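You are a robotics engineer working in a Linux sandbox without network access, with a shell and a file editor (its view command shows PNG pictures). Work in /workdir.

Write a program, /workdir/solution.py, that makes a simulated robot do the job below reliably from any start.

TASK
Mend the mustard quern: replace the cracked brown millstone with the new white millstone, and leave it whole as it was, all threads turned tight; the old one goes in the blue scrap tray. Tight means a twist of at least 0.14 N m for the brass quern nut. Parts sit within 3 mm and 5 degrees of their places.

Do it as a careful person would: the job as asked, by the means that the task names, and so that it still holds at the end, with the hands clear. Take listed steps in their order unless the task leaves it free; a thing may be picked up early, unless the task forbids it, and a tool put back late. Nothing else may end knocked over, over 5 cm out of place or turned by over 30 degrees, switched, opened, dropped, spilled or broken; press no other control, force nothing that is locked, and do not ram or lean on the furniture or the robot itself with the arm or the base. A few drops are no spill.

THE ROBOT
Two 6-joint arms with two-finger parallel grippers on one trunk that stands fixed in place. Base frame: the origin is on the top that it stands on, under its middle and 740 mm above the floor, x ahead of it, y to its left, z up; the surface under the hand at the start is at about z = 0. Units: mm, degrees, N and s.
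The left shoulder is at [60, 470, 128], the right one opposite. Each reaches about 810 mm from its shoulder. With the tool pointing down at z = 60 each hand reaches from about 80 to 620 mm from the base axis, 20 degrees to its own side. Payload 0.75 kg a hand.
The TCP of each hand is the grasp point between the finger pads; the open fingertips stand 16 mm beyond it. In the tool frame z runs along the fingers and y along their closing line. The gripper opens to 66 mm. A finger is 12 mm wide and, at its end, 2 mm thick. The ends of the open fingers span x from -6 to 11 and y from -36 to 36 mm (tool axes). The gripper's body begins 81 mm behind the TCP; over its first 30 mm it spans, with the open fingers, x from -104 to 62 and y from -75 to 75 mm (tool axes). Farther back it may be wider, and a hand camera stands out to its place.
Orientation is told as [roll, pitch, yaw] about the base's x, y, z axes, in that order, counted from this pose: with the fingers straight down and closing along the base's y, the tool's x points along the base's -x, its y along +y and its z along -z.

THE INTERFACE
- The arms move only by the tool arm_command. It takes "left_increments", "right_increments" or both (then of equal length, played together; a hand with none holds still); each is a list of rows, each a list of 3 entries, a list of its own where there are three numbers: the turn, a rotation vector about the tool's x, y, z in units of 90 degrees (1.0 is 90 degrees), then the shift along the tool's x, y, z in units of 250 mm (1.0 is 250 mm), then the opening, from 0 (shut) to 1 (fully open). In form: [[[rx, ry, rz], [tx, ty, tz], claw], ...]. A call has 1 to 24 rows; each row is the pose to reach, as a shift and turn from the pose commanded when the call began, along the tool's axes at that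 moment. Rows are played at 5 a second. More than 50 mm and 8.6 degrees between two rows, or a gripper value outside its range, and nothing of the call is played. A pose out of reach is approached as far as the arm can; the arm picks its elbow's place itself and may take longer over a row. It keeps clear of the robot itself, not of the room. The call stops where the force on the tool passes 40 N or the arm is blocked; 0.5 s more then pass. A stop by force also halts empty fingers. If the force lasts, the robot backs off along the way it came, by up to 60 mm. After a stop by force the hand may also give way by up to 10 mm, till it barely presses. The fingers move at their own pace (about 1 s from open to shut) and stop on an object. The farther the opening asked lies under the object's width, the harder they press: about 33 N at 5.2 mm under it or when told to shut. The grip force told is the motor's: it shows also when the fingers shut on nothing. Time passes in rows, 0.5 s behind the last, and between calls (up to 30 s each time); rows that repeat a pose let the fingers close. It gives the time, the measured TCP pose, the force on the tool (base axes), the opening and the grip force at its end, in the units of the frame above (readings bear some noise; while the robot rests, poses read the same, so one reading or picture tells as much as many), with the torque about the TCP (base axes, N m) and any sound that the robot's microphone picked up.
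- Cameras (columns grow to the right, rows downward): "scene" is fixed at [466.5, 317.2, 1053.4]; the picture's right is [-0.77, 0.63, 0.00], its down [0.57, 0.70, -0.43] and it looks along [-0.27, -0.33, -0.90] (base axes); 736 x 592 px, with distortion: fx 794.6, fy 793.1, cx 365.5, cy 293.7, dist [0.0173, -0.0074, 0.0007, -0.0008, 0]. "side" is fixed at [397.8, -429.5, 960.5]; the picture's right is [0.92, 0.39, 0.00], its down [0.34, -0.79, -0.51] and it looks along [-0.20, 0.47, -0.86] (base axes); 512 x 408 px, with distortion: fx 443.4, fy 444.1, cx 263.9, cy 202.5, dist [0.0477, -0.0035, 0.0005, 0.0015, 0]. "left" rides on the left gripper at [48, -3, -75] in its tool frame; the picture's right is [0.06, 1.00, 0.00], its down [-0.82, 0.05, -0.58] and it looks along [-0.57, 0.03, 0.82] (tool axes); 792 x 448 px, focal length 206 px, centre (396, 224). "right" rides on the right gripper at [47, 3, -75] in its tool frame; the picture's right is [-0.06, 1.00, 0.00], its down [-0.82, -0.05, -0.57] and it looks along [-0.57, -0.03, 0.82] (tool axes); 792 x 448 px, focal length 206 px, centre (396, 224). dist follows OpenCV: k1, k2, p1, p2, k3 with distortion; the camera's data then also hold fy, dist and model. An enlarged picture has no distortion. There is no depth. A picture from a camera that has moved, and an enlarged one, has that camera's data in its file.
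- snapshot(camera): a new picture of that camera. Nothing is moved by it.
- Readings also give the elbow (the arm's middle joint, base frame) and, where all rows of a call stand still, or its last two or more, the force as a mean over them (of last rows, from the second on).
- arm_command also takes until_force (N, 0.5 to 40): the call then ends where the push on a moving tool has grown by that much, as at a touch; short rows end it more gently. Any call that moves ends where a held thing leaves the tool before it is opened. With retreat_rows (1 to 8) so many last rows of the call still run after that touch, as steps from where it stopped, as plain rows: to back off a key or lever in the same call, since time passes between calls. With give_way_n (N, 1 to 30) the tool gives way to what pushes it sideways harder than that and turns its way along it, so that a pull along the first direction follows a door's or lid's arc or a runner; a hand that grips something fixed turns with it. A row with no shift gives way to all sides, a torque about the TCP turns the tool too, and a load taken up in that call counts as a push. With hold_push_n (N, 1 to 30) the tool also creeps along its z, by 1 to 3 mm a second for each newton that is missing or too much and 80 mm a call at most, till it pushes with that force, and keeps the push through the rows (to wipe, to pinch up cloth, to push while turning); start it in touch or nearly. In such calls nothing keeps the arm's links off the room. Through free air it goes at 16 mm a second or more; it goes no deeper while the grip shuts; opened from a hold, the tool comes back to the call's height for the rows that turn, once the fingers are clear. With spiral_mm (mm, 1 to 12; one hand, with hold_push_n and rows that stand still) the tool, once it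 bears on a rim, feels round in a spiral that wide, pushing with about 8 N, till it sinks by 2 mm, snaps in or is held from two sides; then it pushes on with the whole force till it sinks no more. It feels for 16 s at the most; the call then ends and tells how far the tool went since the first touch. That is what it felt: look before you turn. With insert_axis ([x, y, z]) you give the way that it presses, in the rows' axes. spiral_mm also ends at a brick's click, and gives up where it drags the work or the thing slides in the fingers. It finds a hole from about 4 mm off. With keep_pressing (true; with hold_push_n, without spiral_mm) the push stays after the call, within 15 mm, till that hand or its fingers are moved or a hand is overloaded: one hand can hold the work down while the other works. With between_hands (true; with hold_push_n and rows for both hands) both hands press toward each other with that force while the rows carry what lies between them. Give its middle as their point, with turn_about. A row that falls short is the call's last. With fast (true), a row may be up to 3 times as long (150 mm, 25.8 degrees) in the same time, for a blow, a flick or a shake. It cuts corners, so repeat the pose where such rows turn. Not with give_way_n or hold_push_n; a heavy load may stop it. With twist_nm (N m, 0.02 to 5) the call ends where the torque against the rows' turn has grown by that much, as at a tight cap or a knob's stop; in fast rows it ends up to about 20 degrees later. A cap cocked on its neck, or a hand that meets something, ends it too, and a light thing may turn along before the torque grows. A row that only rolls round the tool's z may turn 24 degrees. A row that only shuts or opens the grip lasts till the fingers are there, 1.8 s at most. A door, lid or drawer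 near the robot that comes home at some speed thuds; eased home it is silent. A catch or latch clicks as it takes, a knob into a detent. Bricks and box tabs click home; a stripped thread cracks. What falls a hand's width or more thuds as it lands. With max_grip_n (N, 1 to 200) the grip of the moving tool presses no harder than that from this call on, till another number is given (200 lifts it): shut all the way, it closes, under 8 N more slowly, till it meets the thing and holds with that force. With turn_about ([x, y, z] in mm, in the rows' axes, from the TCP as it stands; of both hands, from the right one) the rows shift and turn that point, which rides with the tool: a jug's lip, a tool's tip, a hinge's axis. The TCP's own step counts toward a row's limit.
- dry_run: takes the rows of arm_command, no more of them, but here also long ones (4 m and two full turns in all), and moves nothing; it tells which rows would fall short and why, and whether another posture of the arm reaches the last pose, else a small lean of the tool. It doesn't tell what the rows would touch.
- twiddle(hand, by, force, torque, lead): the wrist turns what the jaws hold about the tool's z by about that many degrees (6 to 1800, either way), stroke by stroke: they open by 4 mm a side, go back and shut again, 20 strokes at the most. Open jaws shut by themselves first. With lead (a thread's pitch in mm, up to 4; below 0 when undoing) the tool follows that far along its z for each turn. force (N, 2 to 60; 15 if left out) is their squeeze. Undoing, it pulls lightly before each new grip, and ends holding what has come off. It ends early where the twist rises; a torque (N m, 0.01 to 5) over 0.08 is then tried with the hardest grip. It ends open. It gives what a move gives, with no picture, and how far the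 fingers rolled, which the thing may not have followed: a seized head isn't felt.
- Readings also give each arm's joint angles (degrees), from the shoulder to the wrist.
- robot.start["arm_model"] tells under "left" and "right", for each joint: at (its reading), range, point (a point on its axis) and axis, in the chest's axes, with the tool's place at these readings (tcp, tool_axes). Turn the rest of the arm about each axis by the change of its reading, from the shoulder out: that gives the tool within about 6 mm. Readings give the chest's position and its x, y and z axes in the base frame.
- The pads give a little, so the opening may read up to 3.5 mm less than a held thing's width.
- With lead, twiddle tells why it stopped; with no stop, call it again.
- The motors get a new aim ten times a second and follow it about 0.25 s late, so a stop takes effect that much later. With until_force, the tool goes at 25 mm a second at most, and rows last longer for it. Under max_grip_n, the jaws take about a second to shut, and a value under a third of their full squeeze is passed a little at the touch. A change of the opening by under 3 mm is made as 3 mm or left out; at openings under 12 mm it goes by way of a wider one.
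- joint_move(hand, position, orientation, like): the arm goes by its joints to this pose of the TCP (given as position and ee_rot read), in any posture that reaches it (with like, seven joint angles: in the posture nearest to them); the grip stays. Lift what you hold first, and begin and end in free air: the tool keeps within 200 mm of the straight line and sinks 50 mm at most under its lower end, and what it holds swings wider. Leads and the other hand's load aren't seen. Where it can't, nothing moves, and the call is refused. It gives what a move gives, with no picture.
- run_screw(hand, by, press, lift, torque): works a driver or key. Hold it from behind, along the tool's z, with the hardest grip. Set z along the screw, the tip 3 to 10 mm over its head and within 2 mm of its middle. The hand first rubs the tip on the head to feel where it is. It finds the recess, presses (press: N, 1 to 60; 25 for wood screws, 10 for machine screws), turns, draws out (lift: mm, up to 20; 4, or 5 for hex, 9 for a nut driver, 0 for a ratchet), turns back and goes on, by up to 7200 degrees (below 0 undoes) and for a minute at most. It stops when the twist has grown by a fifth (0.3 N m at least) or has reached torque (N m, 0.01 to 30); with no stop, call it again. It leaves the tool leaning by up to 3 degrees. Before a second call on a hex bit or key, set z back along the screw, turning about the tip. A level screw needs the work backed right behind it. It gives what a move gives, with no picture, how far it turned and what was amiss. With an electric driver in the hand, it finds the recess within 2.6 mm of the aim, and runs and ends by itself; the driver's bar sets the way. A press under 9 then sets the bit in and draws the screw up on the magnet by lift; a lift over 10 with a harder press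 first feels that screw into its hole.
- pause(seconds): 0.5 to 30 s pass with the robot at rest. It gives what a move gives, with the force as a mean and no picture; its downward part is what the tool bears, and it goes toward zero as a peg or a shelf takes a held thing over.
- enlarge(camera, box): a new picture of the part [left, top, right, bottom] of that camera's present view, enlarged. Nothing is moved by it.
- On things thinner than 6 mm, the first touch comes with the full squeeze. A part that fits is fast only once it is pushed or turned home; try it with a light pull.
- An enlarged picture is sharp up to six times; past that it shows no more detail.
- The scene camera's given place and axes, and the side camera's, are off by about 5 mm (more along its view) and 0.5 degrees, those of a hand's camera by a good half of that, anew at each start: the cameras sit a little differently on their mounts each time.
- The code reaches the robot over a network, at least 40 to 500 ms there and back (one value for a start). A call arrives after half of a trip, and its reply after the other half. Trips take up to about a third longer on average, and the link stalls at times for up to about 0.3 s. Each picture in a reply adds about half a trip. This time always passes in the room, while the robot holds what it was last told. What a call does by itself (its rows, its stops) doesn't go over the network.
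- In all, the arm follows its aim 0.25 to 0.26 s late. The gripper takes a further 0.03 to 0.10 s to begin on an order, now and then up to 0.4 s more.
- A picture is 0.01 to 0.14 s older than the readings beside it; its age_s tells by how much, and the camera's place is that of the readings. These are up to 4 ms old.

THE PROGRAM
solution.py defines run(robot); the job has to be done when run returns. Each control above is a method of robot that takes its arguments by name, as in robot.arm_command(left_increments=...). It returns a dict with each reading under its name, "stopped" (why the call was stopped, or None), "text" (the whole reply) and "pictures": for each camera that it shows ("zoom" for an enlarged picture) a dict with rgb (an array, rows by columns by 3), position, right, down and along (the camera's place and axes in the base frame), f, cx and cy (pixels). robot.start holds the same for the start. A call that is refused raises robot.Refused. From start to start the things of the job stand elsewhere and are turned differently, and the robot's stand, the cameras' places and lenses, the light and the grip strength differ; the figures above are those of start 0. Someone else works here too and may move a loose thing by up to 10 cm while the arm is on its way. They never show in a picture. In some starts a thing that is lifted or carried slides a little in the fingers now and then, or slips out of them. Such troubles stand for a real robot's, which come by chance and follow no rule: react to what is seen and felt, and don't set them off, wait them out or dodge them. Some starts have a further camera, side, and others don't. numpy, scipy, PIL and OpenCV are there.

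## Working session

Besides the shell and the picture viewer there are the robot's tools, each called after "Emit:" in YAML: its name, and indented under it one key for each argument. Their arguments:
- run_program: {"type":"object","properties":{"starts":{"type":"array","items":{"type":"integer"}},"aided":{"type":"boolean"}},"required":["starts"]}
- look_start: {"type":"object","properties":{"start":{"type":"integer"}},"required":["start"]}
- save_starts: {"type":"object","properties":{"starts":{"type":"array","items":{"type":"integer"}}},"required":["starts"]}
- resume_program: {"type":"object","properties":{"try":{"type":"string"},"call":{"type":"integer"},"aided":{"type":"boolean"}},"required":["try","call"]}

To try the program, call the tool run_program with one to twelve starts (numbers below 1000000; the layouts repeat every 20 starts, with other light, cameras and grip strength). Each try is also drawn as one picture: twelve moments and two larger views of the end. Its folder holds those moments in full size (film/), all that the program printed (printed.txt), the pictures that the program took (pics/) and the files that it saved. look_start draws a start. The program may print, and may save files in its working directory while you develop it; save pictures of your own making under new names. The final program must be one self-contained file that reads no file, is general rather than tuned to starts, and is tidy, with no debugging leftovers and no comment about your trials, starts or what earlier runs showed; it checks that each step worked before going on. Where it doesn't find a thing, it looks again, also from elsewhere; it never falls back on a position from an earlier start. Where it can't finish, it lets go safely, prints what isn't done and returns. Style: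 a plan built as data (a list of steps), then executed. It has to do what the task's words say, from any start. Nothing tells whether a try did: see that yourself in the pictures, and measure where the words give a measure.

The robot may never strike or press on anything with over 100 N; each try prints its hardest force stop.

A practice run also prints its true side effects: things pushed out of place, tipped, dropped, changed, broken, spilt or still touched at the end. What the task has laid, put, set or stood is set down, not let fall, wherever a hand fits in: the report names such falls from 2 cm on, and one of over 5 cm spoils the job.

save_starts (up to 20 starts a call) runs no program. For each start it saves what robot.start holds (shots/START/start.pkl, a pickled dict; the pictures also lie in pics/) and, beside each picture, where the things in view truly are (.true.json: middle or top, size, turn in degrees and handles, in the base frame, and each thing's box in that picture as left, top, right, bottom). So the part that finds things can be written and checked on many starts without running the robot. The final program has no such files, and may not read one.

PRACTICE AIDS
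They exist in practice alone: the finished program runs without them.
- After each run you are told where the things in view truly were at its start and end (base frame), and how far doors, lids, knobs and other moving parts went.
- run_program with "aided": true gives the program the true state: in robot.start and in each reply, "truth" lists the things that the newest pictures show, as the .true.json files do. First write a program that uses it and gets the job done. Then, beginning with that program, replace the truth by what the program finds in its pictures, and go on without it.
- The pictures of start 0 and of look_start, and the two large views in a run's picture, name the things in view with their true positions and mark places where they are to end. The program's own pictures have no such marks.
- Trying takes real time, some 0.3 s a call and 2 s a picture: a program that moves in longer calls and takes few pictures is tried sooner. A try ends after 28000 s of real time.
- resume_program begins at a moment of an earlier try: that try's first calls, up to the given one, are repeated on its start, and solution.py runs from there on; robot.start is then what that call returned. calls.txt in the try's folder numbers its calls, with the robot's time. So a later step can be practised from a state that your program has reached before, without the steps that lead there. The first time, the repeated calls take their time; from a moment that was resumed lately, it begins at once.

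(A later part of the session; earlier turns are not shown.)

```bash
cd /workdir; cat dev/d_kin.py dev/e_arm.py
```

```text
# ---------------------------------------------------------------- kinematics and calibration

JOINTS = [0, 1, 3, 4, 5, 6]


class Chain:
    """The nominal kinematics of one arm, from the robot's own arm model; mirrored joints are counted like the others."""

    def __init__(self, start, side):
        model = start["arm_model"][side]
        chest = np.array(start["chest position"], float)
        self.sense = np.where([True, False, False, True, False, True], np.sign(model["axis"][0][2]), 1.0)
        self.at = np.array(model["at"], float)[JOINTS] * self.sense
        self.limits = np.array(model["range"], float)[JOINTS]
        self.points = np.array(model["point"], float)[JOINTS] + chest
        self.axes = unit(np.array(model["axis"], float)[JOINTS]) * self.sense[:, None]
        self.tool = pose(model["tcp"] + chest, Rotation.from_matrix(np.array(model["tool_axes"]).T).as_matrix())
        self.twists = np.zeros((6, 4, 4))
        self.twists[:, :3, :3] = np.cross(np.eye(3), self.axes[:, None])
        self.twists[:, :3, 3] = np.cross(self.points, self.axes)
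        self.shoulder = self.points[1]
        self.reach = norm(np.diff(self.points[[1, 2, 4]], axis=0), axis=1).sum()
        self.hand = norm(self.tool[:3, 3] - self.points[4])

    def solve(self, angles):
        """The tool's pose, and each joint's point and axis."""
        changes = np.radians(angles - self.at)[:, None, None]
        steps = np.eye(4) + np.sin(changes) * self.twists + (1 - np.cos(changes)) * self.twists @ self.twists
        frames = np.array(list(accumulate(steps, np.matmul)))
        points = (frames[:, :3, :3] @ self.points[..., None])[..., 0] + frames[:, :3, 3]
        return frames[-1] @ self.tool, points, (frames[:, :3, :3] @ self.axes[..., None])[..., 0]

    def jacobian(self, angles):
        tool, points, axes = self.solve(angles)
        return tool, np.vstack([np.radians(np.cross(axes, tool[:3, 3] - points)).T, axes.T])

    def invert(self, goal, angles, model=None):
        """Joint angles near the given ones that reach the goal, or None; model may correct the tool's pose."""
        angles = np.array(angles, float)
        for _ in range(25):
            tool, jacobian = self.jacobian(angles)
            error = np.concatenate(gap(model(angles) if model else tool, goal))
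            if norm(error) < 0.02:
                return angles
            step = np.linalg.solve(jacobian.T @ jacobian + 1e-4 * np.eye(6), jacobian.T @ error)
            angles += step * min(1.0, 25 / np.abs(step).max())
        return None

    def allows(self, angles):
        return (angles is not None and bool(np.all(np.abs(angles - self.limits.mean(1)) < np.ptp(self.limits, axis=1) / 2 - 4))
                and angles[2] > 22 and angles[4] > 12)


class Calibration:
    """Where a hand truly is on the table map for given joint readings: a Kalman filter over the
    joints' zero errors, their sag, the hand camera's seat and the map's offset and scale."""

    SPREAD = np.array([1.5, 1, 1, 3, 3, 3, 0.4, 0.4, 0.6, 0.3, 0.3, 0.3, 7, 7, 1, 0.5, 0.4, 0.4, 0.5, 0.5, 0.8])
    NOISE = np.array([0.35, 0.35, 0.35, 0.09, 0.09, 0.09])

    def __init__(self, chain, mount):
        self.chain, self.mount = chain, mount
        self.state, self.covariance = np.zeros(len(self.SPREAD)), np.diag(self.SPREAD ** 2)
        self.rest = np.zeros(3), np.zeros(3)
        self.sightings = 0

    def model(self, angles, load, state):
        tool, points, axes = self.chain.solve(angles)
        levers = tool[:3, 3] - points
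        moments = (levers[:, 0] * axes[:, 1] - levers[:, 1] * axes[:, 0]) / 300
        errors = state[:6].copy()
        errors[1:3] += moments[1:3] * (state[16:18] + load * state[18:20])
        errors[3:5] += moments[3:5] * load * state[20]
        tool = self.chain.solve(angles + errors)[0]
        tool[:3, 3] = (tool[:3, 3] + state[12:15]) * (1 + state[15] / 100)
        return tool

    def seat(self, state):
        return pose(state[6:9], turn(state[9:12])) @ self.mount

    def tool(self, angles, load):
        return moved(self.model(angles, load, self.state), *self.rest)

    def camera(self, angles, load):
        return self.tool(angles, load) @ self.seat(self.state)

    def angles_for(self, goal, angles, load):
        """The joint readings at which the hand is truly at the goal, or None."""
        return self.chain.invert(goal, angles, lambda trial: self.tool(trial, load))

    def learn(self, angles, load, camera, information):
        """Take in one located picture. A picture that contradicts the others is refused."""
        def misfit(state):
            return np.concatenate(gap(self.model(angles, load, state) @ self.seat(state), camera))

        noise, state = np.linalg.inv(information) + np.diag(self.NOISE ** 2), self.state
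        for _ in range(3):
            error = misfit(state)
            slopes = np.stack([(error - misfit(state + step)) * 100 for step in np.eye(len(state)) / 100], 1)
            news = error + slopes @ (state - self.state)
            weight = np.linalg.inv(slopes @ self.covariance @ slopes.T + noise)
            gain = self.covariance @ slopes.T @ weight
            state = self.state + gain @ news
        self.news = news, news @ weight @ news  # DEV
        if news @ weight @ news > 400:
            return False
        self.state, self.covariance = state, self.covariance - gain @ slopes @ self.covariance
        floor = np.diag(self.NOISE ** 2)
        left = floor @ np.linalg.solve(noise, misfit(state))
        modelled = self.model(angles, load, state)
        seen = moved(modelled @ self.seat(state), left[:3], left[3:]) @ inverse(self.seat(state))
        self.rest = gap(modelled, seen)
        self.sightings += 1
        return True


# ---------------------------------------------------------------- one arm

class Trouble(Exception):
    """A step did not work out; it may be tried again."""


class Arm:
    """One arm, commanded in true poses on the table map."""

    OPENING = 66.0
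    BAND = np.array([0.18, 0.65, 0.35, 0.12, 0.25, 0.12])

    def __init__(self, robot, side, table):
        self.robot, self.side, self.table = robot, side, table
        self.sign = 1 if side == "left" else -1
        self.chain = Chain(robot.start, side)
        self.take(robot.start)
        self.sent = pose(self.read_pose[:3, 3] + 3 * Z, turn(Z * round(robot.start[f"{side}_ee_rot"][2])) @ DOWN)
        self.claw, self.part, self.in_hand, self.seated = 1.0, None, None, 0.7
        self.bias, self.band, self.adrift = np.zeros(6), self.BAND.copy(), False
        self.nominal_mount = inverse(self.read_pose) @ View(robot.start["pictures"][side]).frame
        self.calibration = Calibration(self.chain, self.nominal_mount)
        self.seat_camera(View(robot.start["pictures"][side]))

    # ---- readings

    def take(self, reply):
        self.reply = reply
        axes = Rotation.from_euler("xyz", reply[f"{self.side}_ee_rot"], degrees=True).as_matrix() @ DOWN
        self.read_pose = pose(reply[f"{self.side}_position"], axes)
        angles = np.array(reply[f"{self.side}_joint angles"], float)[JOINTS] * self.chain.sense
        exact = self.chain.invert(self.read_pose, angles)
        self.angles = angles if exact is None else exact
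        self.width = float(reply[f"{self.side}_gripper_width"])
        self.force = np.array(reply[f"{self.side}_contact_force"], float)
        self.torque = np.array(reply[f"{self.side}_ft_torque"], float)
        return reply

    @property
    def tool(self):
        return self.calibration.tool(self.angles, self.load)

    @property
    def load(self):
        return self.part.load if self.part else 0.0

    # ---- pictures

    def seat_camera(self, view):
        """Find the hand camera's true seat from the outline of the wide open fingers."""
        view.frame, frame = self.nominal_mount, pose()
        for reach in (7, 3):
            frame, share = fit_outline(Fingers(self.width), frame, [view], [4, 4, 5, 0, 0, 0], reach=reach)
        if share > self.seated:
            self.calibration.mount, self.seated = inverse(frame) @ self.nominal_mount, share
        log('seat', self.side, frame[:3, 3], turn_of(frame), share)  # DEV

    def placed(self, picture):
        view = View(picture)
        angles = self.chain.invert(view.frame @ inverse(self.nominal_mount), self.angles)
        if angles is not None:
            self.angles, self.read_pose = angles, self.chain.solve(angles)[0]
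        view.frame = self.calibration.camera(self.angles, self.load)
        view.clear = Fingers(self.width).free_sight(view, self.tool)
        return view

    def look(self, locate=True):
        """A hand camera picture with its true pose; locating it also improves the calibration."""
        picture = self.robot.snapshot(camera=self.side)["pictures"][self.side]
        if self.seated < 0.95 and self.width > self.OPENING - 1:
            self.seat_camera(View(picture))
        view = self.placed(picture)
        if locate:
            information = self.table.locate(view, 15 if self.calibration.sightings > 1 else 70)
            if information is not None:
                self.calibration.learn(self.angles, self.load, view.frame, information)
                log('  look', self.side, 'news', *self.calibration.news, np.array(self.table.last), 'rest', *self.calibration.rest)  # DEV
            else: log('  look FAILED')  # DEV
            view = self.placed(picture)
        keep_view(view)  # DEV
        return view

    # ---- motion

    def posture(self, goal):
        """The joint readings at which the hand is truly at the goal; None if it is out of reach."""
        wrist = goal[:3, 3] - self.chain.hand * goal[:3, 2] - self.chain.shoulder
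        if not 150 < norm(wrist) < self.chain.reach + 25:
            return None
        guess = np.array([bearing(wrist), 15.0, 90.0, 0.0, 80.0, 0.0])
        guess[5] = wrap(guess[0] - bearing(-goal[:3, 0]))
        angles = self.calibration.angles_for(goal, guess, self.load)
        if angles is not None:
            angles[5] = wrap(angles[5])
        return angles if self.chain.allows(angles) else None

    def straight(self, start, goal, angles):
        """Joint readings along a straight line between true poses, as far as the arm gets."""
        shift, vector = gap(start, goal)
        count = int(np.ceil(max(1, norm(shift) / 15, norm(vector) / 10) - 1e-6))
        line = [angles]
        for share in np.arange(1, count + 1) / count:
            angles = self.calibration.angles_for(between(start, goal, share), angles, self.load)
            if not self.chain.allows(angles):
                return line, False
            line.append(angles)
        return line, True

    def paced(self, line, step):
        """The rows along a line of joint readings, easing in and out."""
        tools = [self.chain.solve(angles)[0] for angles in line]
        gaps = np.array([[norm(part) for part in gap(a, b)] for a, b in zip(tools, tools[1:])])
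        way = np.cumsum([0, *np.max(gaps / [step, 7.0] + 1e-6, axis=1)])
        count = int(np.ceil(max(1, 1.5 * way[-1], np.sqrt(gaps[:, 0].sum()) / 1.5)))
        shares = np.arange(1, count + 1) / count
        return [np.array([np.interp(way[-1] * share ** 2 * (3 - 2 * share), way, joint) for joint in np.transpose(line)])
                for share in shares]

    def play(self, poses, claws=None, **options):
        """Send commanded poses as rows. Returns False where the arm stopped or fell short."""
        targets, last = [], self.sent
        for frame, claw in zip(poses, claws or [self.claw] * len(poses)):
            shift, vector = gap(last, frame)
            rolls = norm(shift) + norm(np.cross(vector, frame[:3, 2])) < 1e-4
            count = int(max(norm(shift) / 48, norm(vector) / (23.5 if rolls else 8.4))) + 1
            targets += [(between(last, frame, (i + 1) / count), claw) for i in range(count)]
            last = frame
        for first in range(0, len(targets), 24):
            batch = targets[first:first + 24]
            steps = [(inverse(self.sent) @ frame, claw) for frame, claw in batch]
            rows = [[(turn_of(step) / 90).tolist(), (step[:3, 3] / 250).tolist(), float(claw)] for step, claw in steps]
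            reply = self.take(self.robot.arm_command(**{f"{self.side}_increments": rows}, **options))
            self.sent, self.claw = batch[-1]
            held_truth(self)  # DEV
            if reply["stopped"] or any("out of reach" in key for key in reply):
                tell(self, '  STOP')  # DEV
                self.sent, self.adrift = self.read_pose, True
                return False
        return True

    def command_for(self, angles, push=0.0):
        """The pose to command so that the joints reach these angles, pushing through their friction."""
        return self.chain.solve(angles + self.bias + self.band * push)[0]

    def follow(self, legs, step=32.0, learn=True, **options):
        """Run along lines of joint readings. Returns False where the arm was stopped on the way."""
        return self.track([angles for line in legs if len(line) > 1 for angles in self.paced(line, step)], learn, **options)

    def track(self, rows, learn, **options):
        """Run through rows of joint readings.

        Where the hand ends in free air, learn how far the joints fall short or, after a stop, what is commanded.
        """
        furthest, push, poses = self.angles, np.zeros(6), []
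        for angles in rows:
            going = np.abs(angles - furthest) > 0.07
            push, furthest = np.where(going, np.sign(angles - furthest), push), np.where(going, angles, furthest)
            poses.append(self.command_for(angles, push))
        if not self.play(poses + [poses[-1]] * 2 + [self.command_for(rows[-1])], **options):
            return False
        if learn and self.adrift:
            log('  resync', *gap(self.sent, self.command_for(self.angles)))  # DEV
            self.sent, self.adrift = self.command_for(self.angles), False
        elif learn:
            short = np.clip(rows[-1] - self.angles, -1.5, 1.5)
            self.bias += 0.5 * short
            self.band = np.clip(self.band + 0.15 * short * push, 0.6 * self.BAND, 3 * self.BAND)
        return True

    def move(self, goal, **options):
        """Move straight to a true pose. Returns False where the arm was stopped on the way."""
        line, reached = self.straight(self.tool, goal, self.angles)
        if not reached:
            raise Trouble(f"the {self.side} arm cannot reach {np.round(goal[:3, 3])}")
        return self.follow([line], **options)

    def settle(self, goal, tolerance=0.9, tries=4, **options):
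        """Move to a true pose and correct till the hand is within the tolerance of it."""
        for _ in range(tries):
            if not self.move(goal, **options):
                return False
            shift, vector = gap(goal, self.tool)
            log('    settle', self.reply['time_s'], shift, vector, 'F', self.force, 'b', self.bias)  # DEV
            if norm(shift * [1, 1, 0.6]) < tolerance and norm(vector) < max(0.6, tolerance):
                break
        return True

    def spiral(self, goal, radius):
        """Rub round a true pose in a widening spiral, and come back to it."""
        shifts = [size * heading(55 * i) for i, size in enumerate([*np.linspace(0.5, radius, 20), 0])]
        rows = [self.calibration.angles_for(moved(goal, shift), self.angles, self.load) for shift in shifts]
        self.track([angles for angles in rows if angles is not None] or [self.angles], False)

    def roll(self, degrees, opening, pace=22.0, **options):
        """Set the fingers, then roll the hand about its own axis: anticlockwise from above for positive degrees."""
        angles = np.linspace(0, degrees, int(abs(degrees) / pace) + 2)
        return self.play([self.sent @ pose(axes=turn(-Z * angle)) for angle in angles],
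                         [opening / self.OPENING] * len(angles), **options)

    def grip(self, opening, **options):
        """Open or shut the fingers where the hand is."""
        self.play([self.sent] * 2, [opening / self.OPENING] * 2, **options)
```

```bash
cd /workdir; cat dev/f_find.py dev/g_room.py dev/z_plan.py dev/devlog.py dev/env.py
```

```text
# ---------------------------------------------------------------- finding things by colour

def above(values, limit, softness=0.08):
    return np.clip((values - limit) / (2 * softness) + 0.5, 0, 1)


def colour_maps(view):
    """How much each pixel looks like each colour, judged against the table's own."""
    if not hasattr(view, "maps"):
        colour, rgb = table_colour(view), blur(view.rgb, 0.7)
        warm, cool = np.moveaxis(tint(rgb) - tint(colour), -1, 0)
        light = np.log((rgb[..., 1] + 6) / (colour[1] + 6))
        grey = above(warm, 0.09, 0.04) * above(-warm, -0.42) * above(cool, 0.02, 0.04) * above(-cool, -0.4)
        view.maps = {
            "table": table_mask(view, colour),
            "red": above(warm, 0.72, 0.12) * above(cool, -0.32),
            "yellow": above(warm, 0.14) * above(-cool, 0.28),
            "brown": above(warm, 0.3) * above(-warm, -0.75) * above(cool, -0.36) * above(-cool, -0.08),
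            "white": grey * above(light, 0.12, 0.12),
            "black": grey * above(-light, 0.45, 0.15),
            "blue": above(cool - warm, 0.45, 0.12) * above(cool, 0.3),
        }
        view.maps = {name: np.asarray(values, np.float32) for name, values in view.maps.items()}
    return view.maps


def plan_view(view, image, height, low, high, cell):
    """An image of the view resampled on a level grid; also the grid's points and what of it is seen."""
    x, y = np.meshgrid(np.arange(low[0], high[0], cell), np.arange(low[1], high[1], cell), indexing="ij")
    points = np.stack([x, y, np.full_like(x, height)], -1).astype(float)
    pixels = view.project(points)
    seen = (sample(view.clear, pixels) > 0.99).astype(np.float32)
    return sample(image, pixels) * seen, points, seen


def share_of(view, colour, place, radius):
    """How much of what is seen of a level disc has a colour; 1 if hardly any of it is seen."""
    values, points, seen = plan_view(view, colour_maps(view)[colour], place[2], place - radius, place + radius, 2.0)
    within = norm(points - place, axis=-1) < radius
    return (values[within].sum() + 20) / (seen[within].sum() + 20)


def find_rings(view, rings, foot, low, high, yaws=None):
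    """The upright frame between two corners at which rings of colour fit best, and their fit (up to 1).

    rings: (colour, inner radius, outer radius, height above the foot, weight).
    With yaws the rings are oblong, like the tray, and tried at each of these turns.
    """
    cell, maps = 2.0, colour_maps(view)
    half = int(max(ring[2] for ring in rings) / cell * (1 if yaws is None else 1.5)) + 1
    layers = [plan_view(view, maps[colour], foot + height, np.subtract(low, half * cell), np.add(high, half * cell), cell)
              for colour, _, _, height, _ in rings]
    offsets, found = np.moveaxis(np.mgrid[-half:half + 1, -half:half + 1] * cell, 0, -1), []
    for yaw in yaws or [0]:
        radii = norm(offsets, axis=-1)
        if yaws:
            radii = np.maximum(np.abs(offsets @ heading(yaw)[:2]) - Tray.OBLONG, np.abs(offsets @ heading(yaw + 90)[:2]))
        total = 0.0
        for (_, inner, outer, _, weight), (values, points, seen) in zip(rings, layers):
            kernel = ((radii >= inner) & (radii <= outer)).astype(np.float32)
            kernel /= kernel.sum()
            share = np.maximum(cv2.filter2D(seen, -1, kernel), 0.6 if weight > 0 else 0.3)
            total = total + weight * cv2.filter2D(values, -1, kernel) / share
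        total = blur(total, 0.8)[half:-half, half:-half]
        best = np.unravel_index(np.argmax(total), total.shape)
        found.append((upright([*points[half:-half, half:-half][best][:2], foot], yaw), float(total[best])))
    return max(found, key=lambda entry: entry[1])


def find_leaflet(view, low, high):
    """The likeliest frame of a leaflet that stands between two corners and faces the robot, and its fit."""
    maps = colour_maps(view)
    table = blur(maps["table"], 2)
    paper = blur(cv2.dilate(maps["white"] * (1 - maps["table"]), disc(2)), 2)
    face = Leaflet.on_front(*(values.ravel() for values in np.meshgrid(np.linspace(-0.9, 0.9, 5), [0.1, 0.4, 0.8])))
    across = np.concatenate([np.linspace(-0.9, 0.9, 12), np.repeat([-1, 1], 6)])
    up = np.concatenate([np.zeros(12), np.tile(np.linspace(0.08, 0.8, 6), 2)])
    within = Leaflet.on_front(across * 0.96, np.maximum(up, 0.04))
    beyond = Leaflet.on_front(across * 1.05, up) + np.outer(up == 0, 11 * X)

    def fit(places, yaw):
        def at(image, points):
            return sample(image, view.project(places[:, None] + points @ turn(Z * yaw).T))
        return (at(paper, within) * at(table, beyond)).mean(1) + (0.2 * at(paper, face) - at(table, face)).mean(1)

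    def grid(low, high, cell):
        return np.mgrid[low[0]:high[0]:cell, low[1]:high[1]:cell, 0:1].reshape(3, -1).T

    def best_of(places, yaws):
        found = []
        for yaw in yaws:
            chosen = places[unit(places) @ heading(yaw) < -0.5]
            if len(chosen):
                scores = fit(chosen, yaw)
                found.append((scores.max(), chosen[scores.argmax()], yaw))
        return max(found, key=lambda entry: entry[0])

    _, place, yaw = best_of(grid(low, high, 14.0), np.arange(0, 360, 5))
    score, place, yaw = best_of(grid(place - 24, place + 24, 4.0), yaw + np.arange(-6, 7, 1.5))
    log('leaflet', place, yaw, score)  # DEV
    return upright(place, yaw), score


def wheel_yaw(view, frame):
    """The direction of the wheel's knob from the spokes' red and the knob's pale wood."""
    angles = np.arange(0.0, 360.0, 1.5)
    out = np.stack([heading(a) for a in angles])[:, None]
    maps = colour_maps(view)

    def mean_along(colour, offsets):
        pixels = view.project(carry(frame, offsets))
        seen = sample(view.clear, pixels)
        return ((sample(maps[colour], pixels) * seen).sum(1) + 0.15) / (seen.sum(1) + 1)

    spokes = mean_along("red", out * np.arange(22.0, 44.0, 2)[:, None] + Z * WHEEL.LEVEL)
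    spokes = (spokes + np.roll(spokes, 80) + np.roll(spokes, 160)) / 3
    stem = out * WHEEL.RIM + np.arange(38.0, 63.0, 3)[:, None] * Z
    knob = 1 - np.minimum(1, mean_along("red", stem) + mean_along("table", stem) + mean_along("blue", stem)
                          + mean_along("black", stem) + 0.7 * mean_along("yellow", stem))
    first = int(np.argmax(spokes[:80] + 0.5 * (np.roll(spokes, 1) + np.roll(spokes, -1))[:80]))
    return angles[first::80], knob[first::80]


def stone_yaw(view, frame):
    """The direction of one of a stone's six feed holes."""
    angles = np.arange(0.0, 360.0, 2.0)
    pixels = view.project(carry(frame, np.array([21 * heading(a) + 26 * Z for a in angles])))
    light, seen = sample(blur(view.rgb[..., 1], 1.0), pixels), sample(view.clear, pixels)
    dark = (np.median(light) - light) * seen
    return float(np.degrees(np.angle(dark @ np.exp(6j * np.radians(angles)))) / 6)


WHEEL_RINGS = [("red", 48, 53, 30, 1.0), ("red", 59, 64, 30, -0.6), ("red", 36, 42, 30, -0.4)]
NUT_RINGS = [("yellow", 5, 12, 14, 0.7), ("table", 24, 32, 4, 0.3), ("yellow", 19, 30, 14, -0.6)]
COVER_RINGS = [("yellow", 38, 51, 45, 0.6), ("yellow", 20, 34, 70, 0.4), ("yellow", 60, 68, 30, -0.7)]
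WHITE_RINGS = [("white", 30, 47, 26, 0.85), ("black", 0, 11, 40, 0.15), ("white", 56, 68, 26, -0.9)]
BROWN_RINGS = [("brown", 30, 47, 26, 0.85), ("black", 0, 11, 40, 0.15), ("brown", 54, 62, 26, -0.3)]
TRAY_RINGS = [("blue", 0, 50, 15, 0.4), ("blue", 54, 68, 30, 0.6), ("blue", 74, 86, 24, -0.9)]


# ---------------------------------------------------------------- keeping clear

def block(x, y, z):
    """Points that fill a box."""
    return np.stack(np.meshgrid(*(np.linspace(a, b, int((b - a) / 22) + 2) for a, b in (x, y, z))), -1).reshape(-1, 3)


FINGERTIPS = block((-2, 9), (-15, 15), (15, 16))
HAND = np.vstack([block((-6, 11), (-25, 25), (0, 16)), block((-12, 20), (-42, 42), (-30, -12)),
                  block((-20, 30), (-68, 68), (-66, -46)), block((-25, 32), (-75, 75), (-111, -81)),
                  block((30, 64), (-14, 14), (-111, -64)), block((-122, 0), (-32, 32), (-160, -81))])


class Room:
    """What the hands have to keep clear of. A post is an upright cylinder: x, y, radius, top."""

    MARGIN, FOREARM = 12.0, 45.0
    SWERVES = [(0, 0, 0), (0, 0, 40), (60, 0, 0), (0, 60, 0), (0, -60, 0), (-60, 0, 0), (120, 0, 30), (0, 120, 30),
               (0, -120, 30)]

    def __init__(self, arms):
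        self.leaflets = []
        self.robot_posts = [(0, 0, 34, 2000), (0, 0, 62, 70)]
        for arm in arms:
            self.robot_posts += [(*arm.chain.shoulder[:2], 105, 110), (*arm.chain.shoulder[:2], 70, 260)]

    def distance(self, arm, points, posts):
        """How far each point lies from the nearest post or leaflet."""
        posts = np.vstack([self.robot_posts + np.array([*arm.calibration.state[12:14], 0, 0]), *posts])
        out = norm(points[:, None, :2] - posts[:, :2], axis=-1) - posts[:, 2]
        up = points[:, None, 2] - posts[:, 3]
        distances = np.where((out > 0) & (up > 0), np.hypot(out, up), np.maximum(out, up)).min(1)
        for frame in self.leaflets:
            distances = np.minimum(distances, Leaflet.distance(carry(inverse(frame), points)) - 10)
        return distances

    def clearance(self, arm, angles, posts, travelling=False):
        """The least room round the hand and forearm; when travelling also round its load and over the table."""
        points = HAND
        if travelling and arm.part:
            points = np.vstack([HAND, carry(arm.in_hand, arm.part.hull)])
        points = carry(arm.calibration.tool(angles, arm.load), points)
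        joints = arm.chain.solve(angles)[1] + arm.calibration.state[12:15]
        forearm = np.linspace(joints[2], joints[4], 8)
        room = min(self.distance(arm, points, posts).min(), self.distance(arm, forearm, posts).min() - self.FOREARM)
        return min(room, points[:, 2].min()) if travelling else room

    def ease(self, arm, goal, rise, posts):
        """How well a hand can work at a pose and rise from it; None if it cannot."""
        worst, strain = 45.0, 0.0
        for frame in (moved(goal, rise * Z), goal):
            angles = arm.posture(frame)
            if angles is None or abs(angles[5]) > 160:
                return None
            worst = min(worst, self.clearance(arm, angles, posts))
            strain = max(strain, 0.1 * abs(angles[5]) + 0.7 * max(0, 48 - angles[2]) + 0.5 * max(0, 30 - angles[4]))
        return worst - strain - 0.5 * (180 - tilt_of(goal)) if worst > 6 else None

    def route(self, arm, goal, posts):
        """Lines of joint readings that lead to the goal: up, across and down."""
        last = arm.posture(goal)
        if last is None:
            raise Trouble(f"the {arm.side} arm cannot reach {np.round(goal[:3, 3])}")
        columns = [arm.straight(frame, moved(frame, 210 * Z), angles)[0]
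                   for frame, angles in ((arm.tool, arm.angles), (goal, last))]
        rooms = [[self.clearance(arm, angles, posts, True) for angles in column] for column in columns]
        need = min(self.MARGIN, max(rooms[0]) - 2, max(rooms[1]) - 2)
        levels = [[i for i, room in enumerate(column) if room >= need] for column in rooms]
        choices = sorted((i + j + 0.03 * abs(i - j) + 0.1 * norm(swerve), i, j, swerve)
                         for i in levels[0] for j in levels[1] for swerve in self.SWERVES)
        shares = np.linspace(0, 1, 25)[:, None]
        for _, i, j, swerve in choices:
            start, end = columns[0][i], columns[1][j]
            bulge = np.linalg.lstsq(arm.chain.jacobian((start + end) / 2)[1], [*swerve, 0, 0, 0], rcond=1e-3)[0]
            line = start + shares * (end - start) + 4 * shares * (1 - shares) * bulge
            if all((not any(swerve) or arm.chain.allows(line[k]))
                   and self.clearance(arm, line[k], posts, True) >= need - 2
                   for k in sorted(range(1, 24), key=lambda k: k % 4)):
                log('  route', i, j, swerve, need)  # DEV
                return [columns[0][:i + 1], line, columns[1][j::-1]]
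        raise Trouble(f"the {arm.side} arm has no free way to {np.round(goal[:3, 3])}")


# ---------------------------------------------------------------- the plan

ATTEMPTS = 4


def make_plan():
    """The job as a list of (what is done, the Workshop's method, the part it is done to)."""
    return [
        ("look over the table", Workshop.look_over, None),
        ("measure the quern", Workshop.measure_quern, None),
        ("unscrew the nut", Workshop.undo, "nut"),
        ("lay the nut aside", Workshop.take_off, "nut"),
        ("take the hand wheel off", Workshop.take_off, "wheel"),
        ("take the cover off", Workshop.take_off, "cover"),
        ("put the cracked millstone in the scrap tray", Workshop.scrap, "old stone"),
        ("put the white millstone on", Workshop.mount, "new stone"),
        ("put the cover back", Workshop.mount, "cover"),
        ("put the hand wheel back", Workshop.mount, "wheel"),
        ("start the nut on its thread", Workshop.start_nut, "nut"),
        ("turn the nut tight", Workshop.tighten, "nut"),
        ("take the hands away", Workshop.withdraw, None),
    ]


def carry_out(shop, title, action, name):
    """Do one step, trying again where it goes wrong. Returns whether it was done."""
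    log('#####', title)  # DEV
    for _ in range(ATTEMPTS):
        try:
            action(shop, *([shop.parts[name]] if name else []))
            return True
        except Exception as trouble:
            log('!!! TROUBLE', trouble, '' if isinstance(trouble, Trouble) else __import__('traceback').format_exc()); truth(shop.robot, True)  # DEV
            save_state((shop, shop.number), shop.robot, f'c{shop.robot.n}')  # DEV
            print(f"{title}: {trouble}")
    return False


def run(robot):
    robot = Counted(robot); state = resumed(robot)  # DEV
    shop, plan = Workshop(robot), make_plan()  # FINAL
    shop, plan = state[0] if state else Workshop(robot), make_plan()  # DEV
    for number, step in enumerate(plan):
        if state and number < state[1]: continue  # DEV
        shop.number = number  # DEV
        if not carry_out(shop, *step):
            shop.give_up()
            print("Not done:", "; ".join(title for title, _, _ in plan[number:]))
            return
        truth(robot); save_state((shop, number + 1), robot, number + 1)  # DEV
    print("The quern is mended.")
import pickle, time
np.set_printoptions(precision=2,suppress=True,linewidth=220)
_LOG=open('log.txt','a'); _VIEWS=[]
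def log(*a):
    print(*[round(x,2) if isinstance(x,float) else x for x in a],file=_LOG,flush=True)
def keep_view(v):
    _VIEWS.append(1)
    pickle.dump(dict(png=cv2.imencode('.png',v.rgb.astype(np.uint8))[1],frame=v.frame,focal=v.focal,centre=v.centre,dist=v.dist,clear=cv2.imencode('.png',v.clear.astype(np.uint8))[1]),open('view%03d.pkl'%len(_VIEWS),'wb'))
    log('  view',len(_VIEWS))
import os, io
class Counted:
    def __init__(s,robot,n=0): s.__dict__.update(_r=robot,n=n,start=robot.start,Refused=robot.Refused,last=None)
    def __getattr__(s,name):
        f=getattr(s._r,name)
        def g(**k):
            s.n+=1; s.last=f(**k); return s.last
        return g
def _named():
    return {k:v for k,v in globals().items() if (isinstance(v,type) and v.__module__==__name__) or (k.isupper() and type(v).__module__==__name__) or (callable(v) and getattr(v,'__module__',0)==__name__)}
def save_state(obj,robot,tag):
    ids={id(v):k for k,v in _named().items()}; ids[id(robot)]='@robot'
    class P(pickle.Pickler):
        def persistent_id(s,o):
            if isinstance(o,np.ndarray) and o.shape==(920,1240,3): return '@points'
            if isinstance(o,np.ndarray) and o.shape==(920,1240):
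                import hashlib; h='map_'+hashlib.md5(o.tobytes()).hexdigest()[:8]+'.npy'
                if not os.path.exists(h): np.save(h,o.astype(np.float16))
                return '@'+h
            return ids.get(id(o))
        def reducer_override(s,o):
            if isinstance(o,View):
                d={k:v for k,v in o.__dict__.items() if k!='maps'}; d['rgb']=o.rgb.astype(np.uint8); d['clear']=o.clear.astype(np.uint8)
                return _unview,(d,)
            return NotImplemented
    P(open(f'state_{tag}.pkl','wb')).dump((robot.n,len(_VIEWS),obj)); log('== STATE',tag,'call',robot.n)
def _unview(d):
    v=View.__new__(View); v.__dict__.update(d); v.rgb=v.rgb.astype(np.float32); v.clear=v.clear.astype(np.float32); return v
def load_state(path,robot):
    class U(pickle.Unpickler):
        def persistent_load(s,k):
            if k=='@robot': return robot
            if k=='@points': return TableMap().points
            if k.startswith('@map'): return np.load(os.path.join(os.path.dirname(path),k[1:])).astype(np.float32)
            return globals()[k]
    n,v,obj=U(open(path,'rb')).load()
    if robot is not None: robot.n=n
    return obj
def resumed(robot):
    if robot.start.get('time_s',1)>0:
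        st=load_state(open('/workdir/dev/resume.txt').read().strip(),robot)
        for k,p in make_parts().items():
            o=st[0].parts[k];o.__dict__={**o.__dict__,**{a:b for a,b in p.__dict__.items() if a not in ('frame','foot','mounted') or a not in o.__dict__}}
        return st
def truth(robot,fresh=False,only=''):
    r=robot.snapshot(camera='scene') if fresh or 'truth' not in (robot.last or {}) else robot.last
    log('  TRUTH',*['%s %d,%d,%d y%d t%d |'%({'new':'NEW','yel':'COV','red':'WHL','bra':'NUT','cra':'OLD'}.get(t['name'][:3],t['name']),*t['centre'],t['yaw'],t['tilt']) for t in r.get('truth',[]) if 'centre' in t and 'leaf' not in t['name'] and 'tray' not in t['name'] and (not only or any(o in t['name'] for o in only.split()))])
def tell(a,t):
    r=a.reply;s=a.side;log(t,r['time_s'],'tool',a.tool[:3,3],'w',a.width,r[s+'_gripper_force'],'F',a.force,r[s+'_ft_torque'],r['stopped'] or '',*[l for l in r['text'].split('\n') if not l.startswith(('left_','right_','chest','time')) and 'joints allow' not in l])
def zoom_at(robot,sc,p,half=75):
    c=sc.project(p);h=half*sc.scale_at(p)
    v=View(robot.enlarge(camera='scene',box=[max(0,int(c[0]-h*1.24)),max(0,int(c[1]-h)),min(736,int(c[0]+h*1.24)),min(592,int(c[1]+h))])['pictures']['zoom']);keep_view(v);return v
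def held_truth(a):
    if not a.part: return
    key={'brass nut':'bra','hand wheel':'red','cover':'yel','cracked millstone':'cra','white millstone':'new'}[a.part.name]
    for t in a.reply.get('truth',[]):
        if t['name'].startswith(key):
            f=a.tool@a.in_hand; c=carry(f,Z*a.part.shape.height/2)
            log('    held',a.reply['time_s'],'z %.0f'%f[2,3],'true-est',(np.array(t['centre'])-c).round(0),'tilt',t['tilt'],'%.0f'%tilt_of(f),'w',a.width)
import os,sys,glob
os.chdir('/tmp')
for f in ['a_geo','devlog']+[os.path.basename(p)[:-3] for p in sorted(glob.glob('/workdir/dev/[b-h]_*.py'))]+['viz']: exec(compile(open(f'/workdir/dev/{f}.py').read(),f,'exec'))
def log(*a): print(*[round(x,2) if isinstance(x,float) else x for x in a])
R='/workdir/runs/'
```

```bash
cd /workdir; sed -n 1,330p dev/h_job.py
```

```text
# ---------------------------------------------------------------- the parts

class Part:
    """A loose thing: what it looks like, how it is held, and where it is.

    seat: the height of its foot on the quern; entry: the height of its foot where it meets what guides it there;
    holds: tool poses in its own frame; openings: of the fingers to come, to hold, and as read while holding;
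    period: the turn after which it looks the same; load: its weight, in millstones.
    """

    def __init__(self, name, shape, rings, least, seat=0.0, entry=0.0, holds=(), openings=(0, 0, 0), period=0.0, load=0.0):
        self.name, self.shape, self.rings, self.least = name, shape, rings, least
        self.seat, self.entry, self.holds, self.period, self.load = seat, entry, holds, period, load
        self.opening, self.squeeze, self.width = openings
        self.hull = np.vstack([circle(shape.radius, height, spacing=20)[0] for height in (0, shape.height)])
        self.frame, self.foot, self.mounted = None, 0.0, False

    @property
    def place(self):
        return self.frame[:3, 3]

    @property
    def post(self):
        return (*self.place[:2], self.shape.radius, self.place[2] + self.shape.height)


def holds_from_above(height, yaws=range(0, 360, 15), offset=0.0, lean=0.0):
    """Tool poses round a part's axis, which passes the offset along the tool's x; a lean adds to the reach."""
    return [pointing_down(Z * height, yaw) @ pose(axes=turn(-lean * Y)) @ pose(-offset * X) for yaw in yaws]


def make_parts():
    hub = dict(seat=48, entry=SPINDLE, openings=(48, 0, 27), period=60, load=1,
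               holds=holds_from_above(44.5, offset=2.5) + holds_from_above(46.5, offset=-0.7, lean=25))
    return {
        "nut": Part("brass nut", NUT, NUT_RINGS, 0.55, 126, SPINDLE, holds_from_above(18.5), (40, 0, 26), load=0.15),
        "wheel": Part("hand wheel", WHEEL, WHEEL_RINGS, 0.35, 90, SPINDLE, holds_from_above(35, (60, 180, 300), 0.5),
                      (44, 0, 27.5), 360, 0.3),
        "cover": Part("cover", COVER, COVER_RINGS, 0.55, 35, 74, holds_from_above(72, offset=2.5), (15, 66, 24.5), load=0.5),
        "old stone": Part("cracked millstone", STONE, BROWN_RINGS, 0.55, **hub),
        "new stone": Part("white millstone", STONE, WHITE_RINGS, 0.55, **hub),
        "tray": Part("scrap tray", TRAY, TRAY_RINGS, 0.45, period=180),
    }


SPINDLE, THREAD, PITCH, TWIST = 136.0, 133.5, 1.25, 0.25
REACH = np.array([-150.0, -480.0]), np.array([540.0, 480.0])


class Workshop:
    """The robot, and what it knows about the table and the things on it."""

    HOVER, CRUISE, TURNING = 50.0, 320.0, 36.0

    def __init__(self, robot):
        self.robot, self.table, self.parts = robot, TableMap(), make_parts()
        self.arms = [Arm(robot, side, self.table) for side in ("left", "right")]
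        self.room = Room(self.arms)
        self.scene = self.bare = self.quern = None
        self.seats, self.resting, self.eases = {}, set(), {}

    # ---- what is where

    def holder(self, part):
        return next((arm for arm in self.arms if arm.part is part), None)

    def standing(self, but=None):
        return [part for part in self.parts.values() if part is not but and part.frame is not None and not self.holder(part)]

    def posts(self, work=None):
        """The things on the table as posts, but for those at the place where a hand is to work.

        Till the table has been seen, anything may stand anywhere.
        """
        if self.bare is None:
            return [(0, 0, 2000, Leaflet.HEIGHT)]
        posts = [part.post for part in self.standing()]
        if self.quern is not None:
            posts += [(*self.quern[:2, 3], radius, top) for radius, top in ((82, 35), (105, 28), (51, 48), (5, SPINDLE))]
        return [post for post in posts if work is None or norm(work[:2, 3] - post[:2]) > post[2]]

    def neighbours(self, part):
        """The shapes that may hide some of a part."""
        near = [(other.shape, other.frame) for other in self.standing(part) if norm(other.place - part.place) < 170]
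        return near + [(BASE, self.quern)] if self.quern is not None else near

    def picture(self, camera="scene", box=None):
        """A picture of a fixed camera, or a part of it, with what the arms hide marked."""
        if box is None:
            view = View(self.robot.snapshot(camera=camera)["pictures"][camera])
        else:
            view = View(self.robot.enlarge(camera=camera, box=box)["pictures"]["zoom"])
        for arm in self.arms:
            joints, cube = arm.chain.solve(arm.angles)[1], block(*[(-36, 36)] * 3)
            for link in ((1, 2), (2, 4), (4, 5)):
                view.hide((joints[link, None] + cube).reshape(-1, 3))
            for points in (HAND[HAND[:, 0] > -26], HAND[HAND[:, 0] < -26]):
                view.hide(carry(arm.tool, points))
            if arm.part:
                view.hide(carry(arm.tool @ arm.in_hand, arm.part.hull))
        return view

    def spot(self, part, view, span=None):
        """Look for a part by its colours, near its last place or everywhere. Returns its frame or None."""
        low, high = REACH if span is None else (part.place[:2] - span, part.place[:2] + span)
        frame, score = find_rings(view, part.rings, part.foot, low, high, range(0, 180, 12) if part.shape is TRAY else None)
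        log('  spot', part.name, frame[:3, 3], score)  # DEV
        return frame if score > part.least else None

    def glance(self):
        """Follow the loose things in a new picture of the scene camera."""
        view = self.picture()
        self.eases.clear()
        for part in self.standing():
            frame = None if part.mounted else self.spot(part, view, 130)
            if frame is not None and norm(frame[:3, 3] - part.place) > (4 if part.shape is TRAY else 15):
                part.frame = frame if part.shape is TRAY else moved(part.frame, frame[:3, 3] - part.place)

    def wheel_turn(self, arm, view, place, known):
        """The direction of the wheel's knob; if a finger hides the knob, the hand turns to look again."""
        angles, knobs = wheel_yaw(view, upright(place))
        log('  knob', angles, knobs)  # DEV
        if known is not None:
            knobs = knobs + 0.35 * (np.abs(wrap(angles - known)) < 8)
        if knobs.max() < 0.55:
            arm.move(moved(arm.tool, vector=55 * Z * np.sign(arm.angles[5] or 1)))
            angles, knobs = wheel_yaw(arm.look(), upright(place))
        return angles[np.argmax(knobs)]

    def examine(self, arm, part):
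        """Measure a standing part with the hand camera. Returns whether it was seen."""
        view = arm.look()
        frame = part.frame if part.mounted else self.spot(part, view, 130)
        if frame is None:
            return False
        place, yaw = frame[:3, 3], bearing((frame if part.shape is TRAY else part.frame)[:3, 0])
        if part.shape is WHEEL:
            yaw = self.wheel_turn(arm, view, place, yaw if norm(place - part.place) < 6 else None)
        elif part.shape is STONE:
            yaw += wrap(stone_yaw(view, upright(place)) - yaw, 60)
        frame, share = fit_outline(part.shape, upright(place, yaw), [view], [5, 5, 0.5, 0, 0, 5 if part.period else 0],
                                   self.neighbours(part), 6)
        log('  examine', part.name, frame[:3, 3], bearing(frame[:3, 0]), share)  # DEV
        if share > 0.6:
            part.frame = frame
        return share > 0.6

    def search(self, part):
        """Find a part that is not where it was: with the arms aside, then from above with the hands."""
        for arm in self.arms:
            self.rest(arm)
        frame = self.spot(part, self.picture())
        if frame is None:
            raise Trouble(f"the {part.name} is nowhere to be seen")
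        part.frame = frame

    # ---- getting about

    def rest(self, arm):
        if arm.side not in self.resting:
            self.go(arm, pointing_down([330, arm.sign * 440, self.CRUISE]))
            self.resting.add(arm.side)

    def go(self, arm, goal):
        """Travel to a pose, with the other arm out of the way."""
        self.resting.discard(arm.side)
        self.eases.clear()
        for other in self.arms:
            if other is not arm and other.side not in self.resting and self.bare is not None:
                self.resting.add(arm.side)
                self.rest(other)
                self.resting.discard(arm.side)
        arrived = arm.follow(self.room.route(arm, goal, self.posts()))
        self.check_grip(arm)
        if not arrived:
            raise Trouble(f"the {arm.side} arm was stopped on its way")

    def rise_from(self, part, frame):
        """How far a part has to be lifted from a place before it is free."""
        on_quern = norm(frame[:2, 3] - self.quern[:2, 3]) < 10
        return max(self.HOVER, SPINDLE + 15 - frame[2, 3]) if on_quern else self.HOVER

    def ease(self, arm, part, frame, hold):
        key = (arm.side, part.name, *np.round(frame @ hold, 2).ravel())
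        if key not in self.eases:
            self.eases[key] = self.room.ease(arm, frame @ hold, self.rise_from(part, frame), self.posts(frame))
        return self.eases[key]

    def best(self, arm, part, frames, holds):
        """The easiest of some frames of a part and holds on it, as (ease, frame, hold); None if none will do."""
        found = [(self.ease(arm, part, frame, hold), frame, hold) for frame in frames for hold in holds]
        return max((entry for entry in found if entry[0] is not None), key=lambda entry: entry[0], default=None)

    # ---- holding

    def check_grip(self, arm):
        part = arm.part
        if part and abs(arm.width - part.width) > 5:
            part.frame, part.foot, arm.part = upright((arm.tool @ arm.in_hand)[:3, 3] * [1, 1, 0]), 0.0, None
            raise Trouble(f"the {part.name} slipped out of the fingers")

    def measure_in_hand(self, arm):
        """See how the part sits in the fingers."""
        self.check_grip(arm)
        part, view = arm.part, arm.look()
        frame, share = fit_outline(part.shape, arm.tool @ arm.in_hand, [view], [3, 3, 4, 4, 4, 4 if part.period else 0], reach=5)
        log('  in hand', part.name, (inverse(arm.tool) @ frame)[:3, 3], turn_of(frame @ inverse(upright((0, 0, 0), bearing(frame[:3, 0])))), share)  # DEV
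        if share > 0.6:
            arm.in_hand = inverse(arm.tool) @ frame
        return share > 0.6

    def takers(self, part, goals):
        """The arms and holds with which a part can be put at one of the goals, with their ease."""
        found = [(self.best(arm, part, goals, [hold]), arm, hold) for arm in self.arms for hold in part.holds[::2 if len(part.holds) > 3 else 1]]
        return [(best[0], arm, hold) for best, arm, hold in found if best]

    def choose_hold(self, part, goals):
        """The arm and hold for picking a part up, if possible such that it can go straight to a goal."""
        both = [(self.ease(arm, part, part.frame, hold), there, arm, hold) for there, arm, hold in self.takers(part, goals)]
        found = [(here + there, arm, hold) for here, there, arm, hold in both if here is not None]
        if not found:
            bests = [(self.best(arm, part, [part.frame], part.holds), arm) for arm in self.arms]
            found = [(best[0], arm, best[2]) for best, arm in bests if best]
        if not found:
            raise Trouble(f"no hand can get at the {part.name}")
        return max(found, key=lambda entry: entry[0] + 15 * (entry[1].side not in self.resting))[1:]

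    def approach(self, part, goals):
        """Bring an open hand over a part, following it if it has been moved. Returns the arm and the hold."""
        for _ in range(5):
            arm, hold = self.choose_hold(part, goals)
            aim = part.frame @ hold
            arm.claw = part.opening / arm.OPENING
            self.go(arm, moved(aim, self.HOVER * Z))
            if not self.examine(arm, part):
                self.search(part)
                continue
            hold = min(part.holds, key=lambda hold: norm(gap(aim, part.frame @ hold)[1]))
            shift, vector = gap(aim, part.frame @ hold)
            if norm(shift) < 25 and norm(vector) < 12 and arm.calibration.sightings > 2:
                return arm, hold
        raise Trouble(f"the hand did not get to the {part.name}")

    def reach_for(self, arm, part, hold):
        """Lower the open fingers round a part, and see that it is still there."""
        for height, tolerance in ((20, 1.5), (0, 1.0)):
            before = part.frame
            if not arm.settle(moved(part.frame @ hold, height * Z), tolerance, 2):
                raise Trouble(f"the hand met something at the {part.name}")
            frame, share = fit_outline(part.shape, before, [arm.look(height > 0)], [2, 2, 0.5, 0, 0, 3 if part.period else 0],
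                                       self.neighbours(part))
            log('  reach', part.name, frame[:3, 3], share)  # DEV
            if share < 0.55 or norm(gap(before, frame)[0]) > 3.5:
                raise Trouble(f"the {part.name} has been moved")
            part.frame = frame

    def lift(self, arm, part):
        """Lift the part that the fingers have shut on till it is free."""
        arm.part, arm.in_hand = part, inverse(arm.tool) @ part.frame
        rise, part.mounted = self.rise_from(part, part.frame), False
        lifted = arm.move(moved(arm.tool, min(rise, 25) * Z if rise == self.HOVER else rise * Z), step=18)
        self.check_grip(arm)
        if not lifted or not self.measure_in_hand(arm):
            raise Trouble(f"the {part.name} did not come up as it should")

    def pick(self, part, goals):
        arm, hold = self.approach(part, goals)
        self.reach_for(arm, part, hold)
        arm.grip(part.squeeze)
        tell(arm, 'gripped'); truth(self.robot)  # DEV
        if abs(arm.width - part.width) > 4:
            arm.grip(part.opening)
            raise Trouble(f"the fingers missed the {part.name}")
        self.lift(arm, part)
        return arm

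    def let_go(self, arm, mounted=False):
        part = arm.part
        frame = arm.tool @ arm.in_hand
        tell(arm, 'letting go'); truth(self.robot)  # DEV
        arm.grip(part.opening)
        part.frame = upright([*frame[:2, 3], part.foot], bearing(frame[:3, 0]))
        arm.part, part.mounted = None, mounted
        arm.move(moved(arm.tool, self.HOVER * Z), step=18)

    def surface_is(self, arm, colour, goal):
        """Whether what the hand camera sees round the held part's goal has the colour that it should."""
        view = arm.look(locate=False)
        view.hide(carry(arm.tool @ arm.in_hand, arm.part.hull * [1.05, 1.05, 1]))
        share = share_of(view, colour, goal[:3, 3], arm.part.shape.radius + 12)
        log('  surface', colour, share)  # DEV
        return share > 0.8

    def set_down(self, arm, goal, colour="table"):
        """Put the held part on a level surface. Returns False, still holding it, if that is not free."""
        part, level = arm.part, goal[2, 3]
        self.go(arm, moved(goal, 48 * Z) @ inverse(arm.in_hand))
        self.measure_in_hand(arm)
        if not self.surface_is(arm, colour, goal):
            return False
        lowest = carry(goal @ inverse(arm.in_hand), FINGERTIPS)[:, 2].min()
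        goal = moved(goal, max(0, level + 1.5 - lowest) * Z)
        for height in (12, 3):
            arrived = arm.move(moved(goal, height * Z) @ inverse(arm.in_hand), step=10, learn=height > 5)
            self.check_grip(arm)
            if not arrived:
                return False
        arm.move(moved(goal, -2.5 * Z) @ inverse(arm.in_hand), learn=False)
        self.check_grip(arm)
        if (arm.tool @ arm.in_hand)[2, 3] > goal[2, 3] + 8 or colour == "blue" and not self.surface_is(arm, colour, goal):
            return False
        part.foot = level
        self.let_go(arm)
        return True

    def lay_aside(self, arm, goals):
        """Put the held part on a free spot from which a hand can take it to one of the goals."""
        part, hold = arm.part, inverse(arm.in_hand)
        self.glance()
        takers = self.takers(part, goals) if goals else [(0, arm, hold)]
        if not takers:
            raise Trouble(f"no hand can take the {part.name} to its place")
        spots, bare = (values[self.bare[1] > part.shape.radius + 10] for values in self.bare)
        room = self.room.distance(arm, spots + 5 * Z, self.posts()) - part.shape.radius
        stretch = np.min([norm((spots - taker.chain.shoulder)[:, :2], axis=1) for _, taker, _ in takers], axis=0)
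        cost = (norm((spots - arm.tool[:3, 3])[:, :2], axis=1) + 2.5 * np.maximum(0, 70 - room)
                + 1.5 * np.maximum(0, 40 + part.shape.radius - bare) + 2 * np.maximum(0, stretch - 440)
                + 8 * np.maximum(0, stretch - 530))
```

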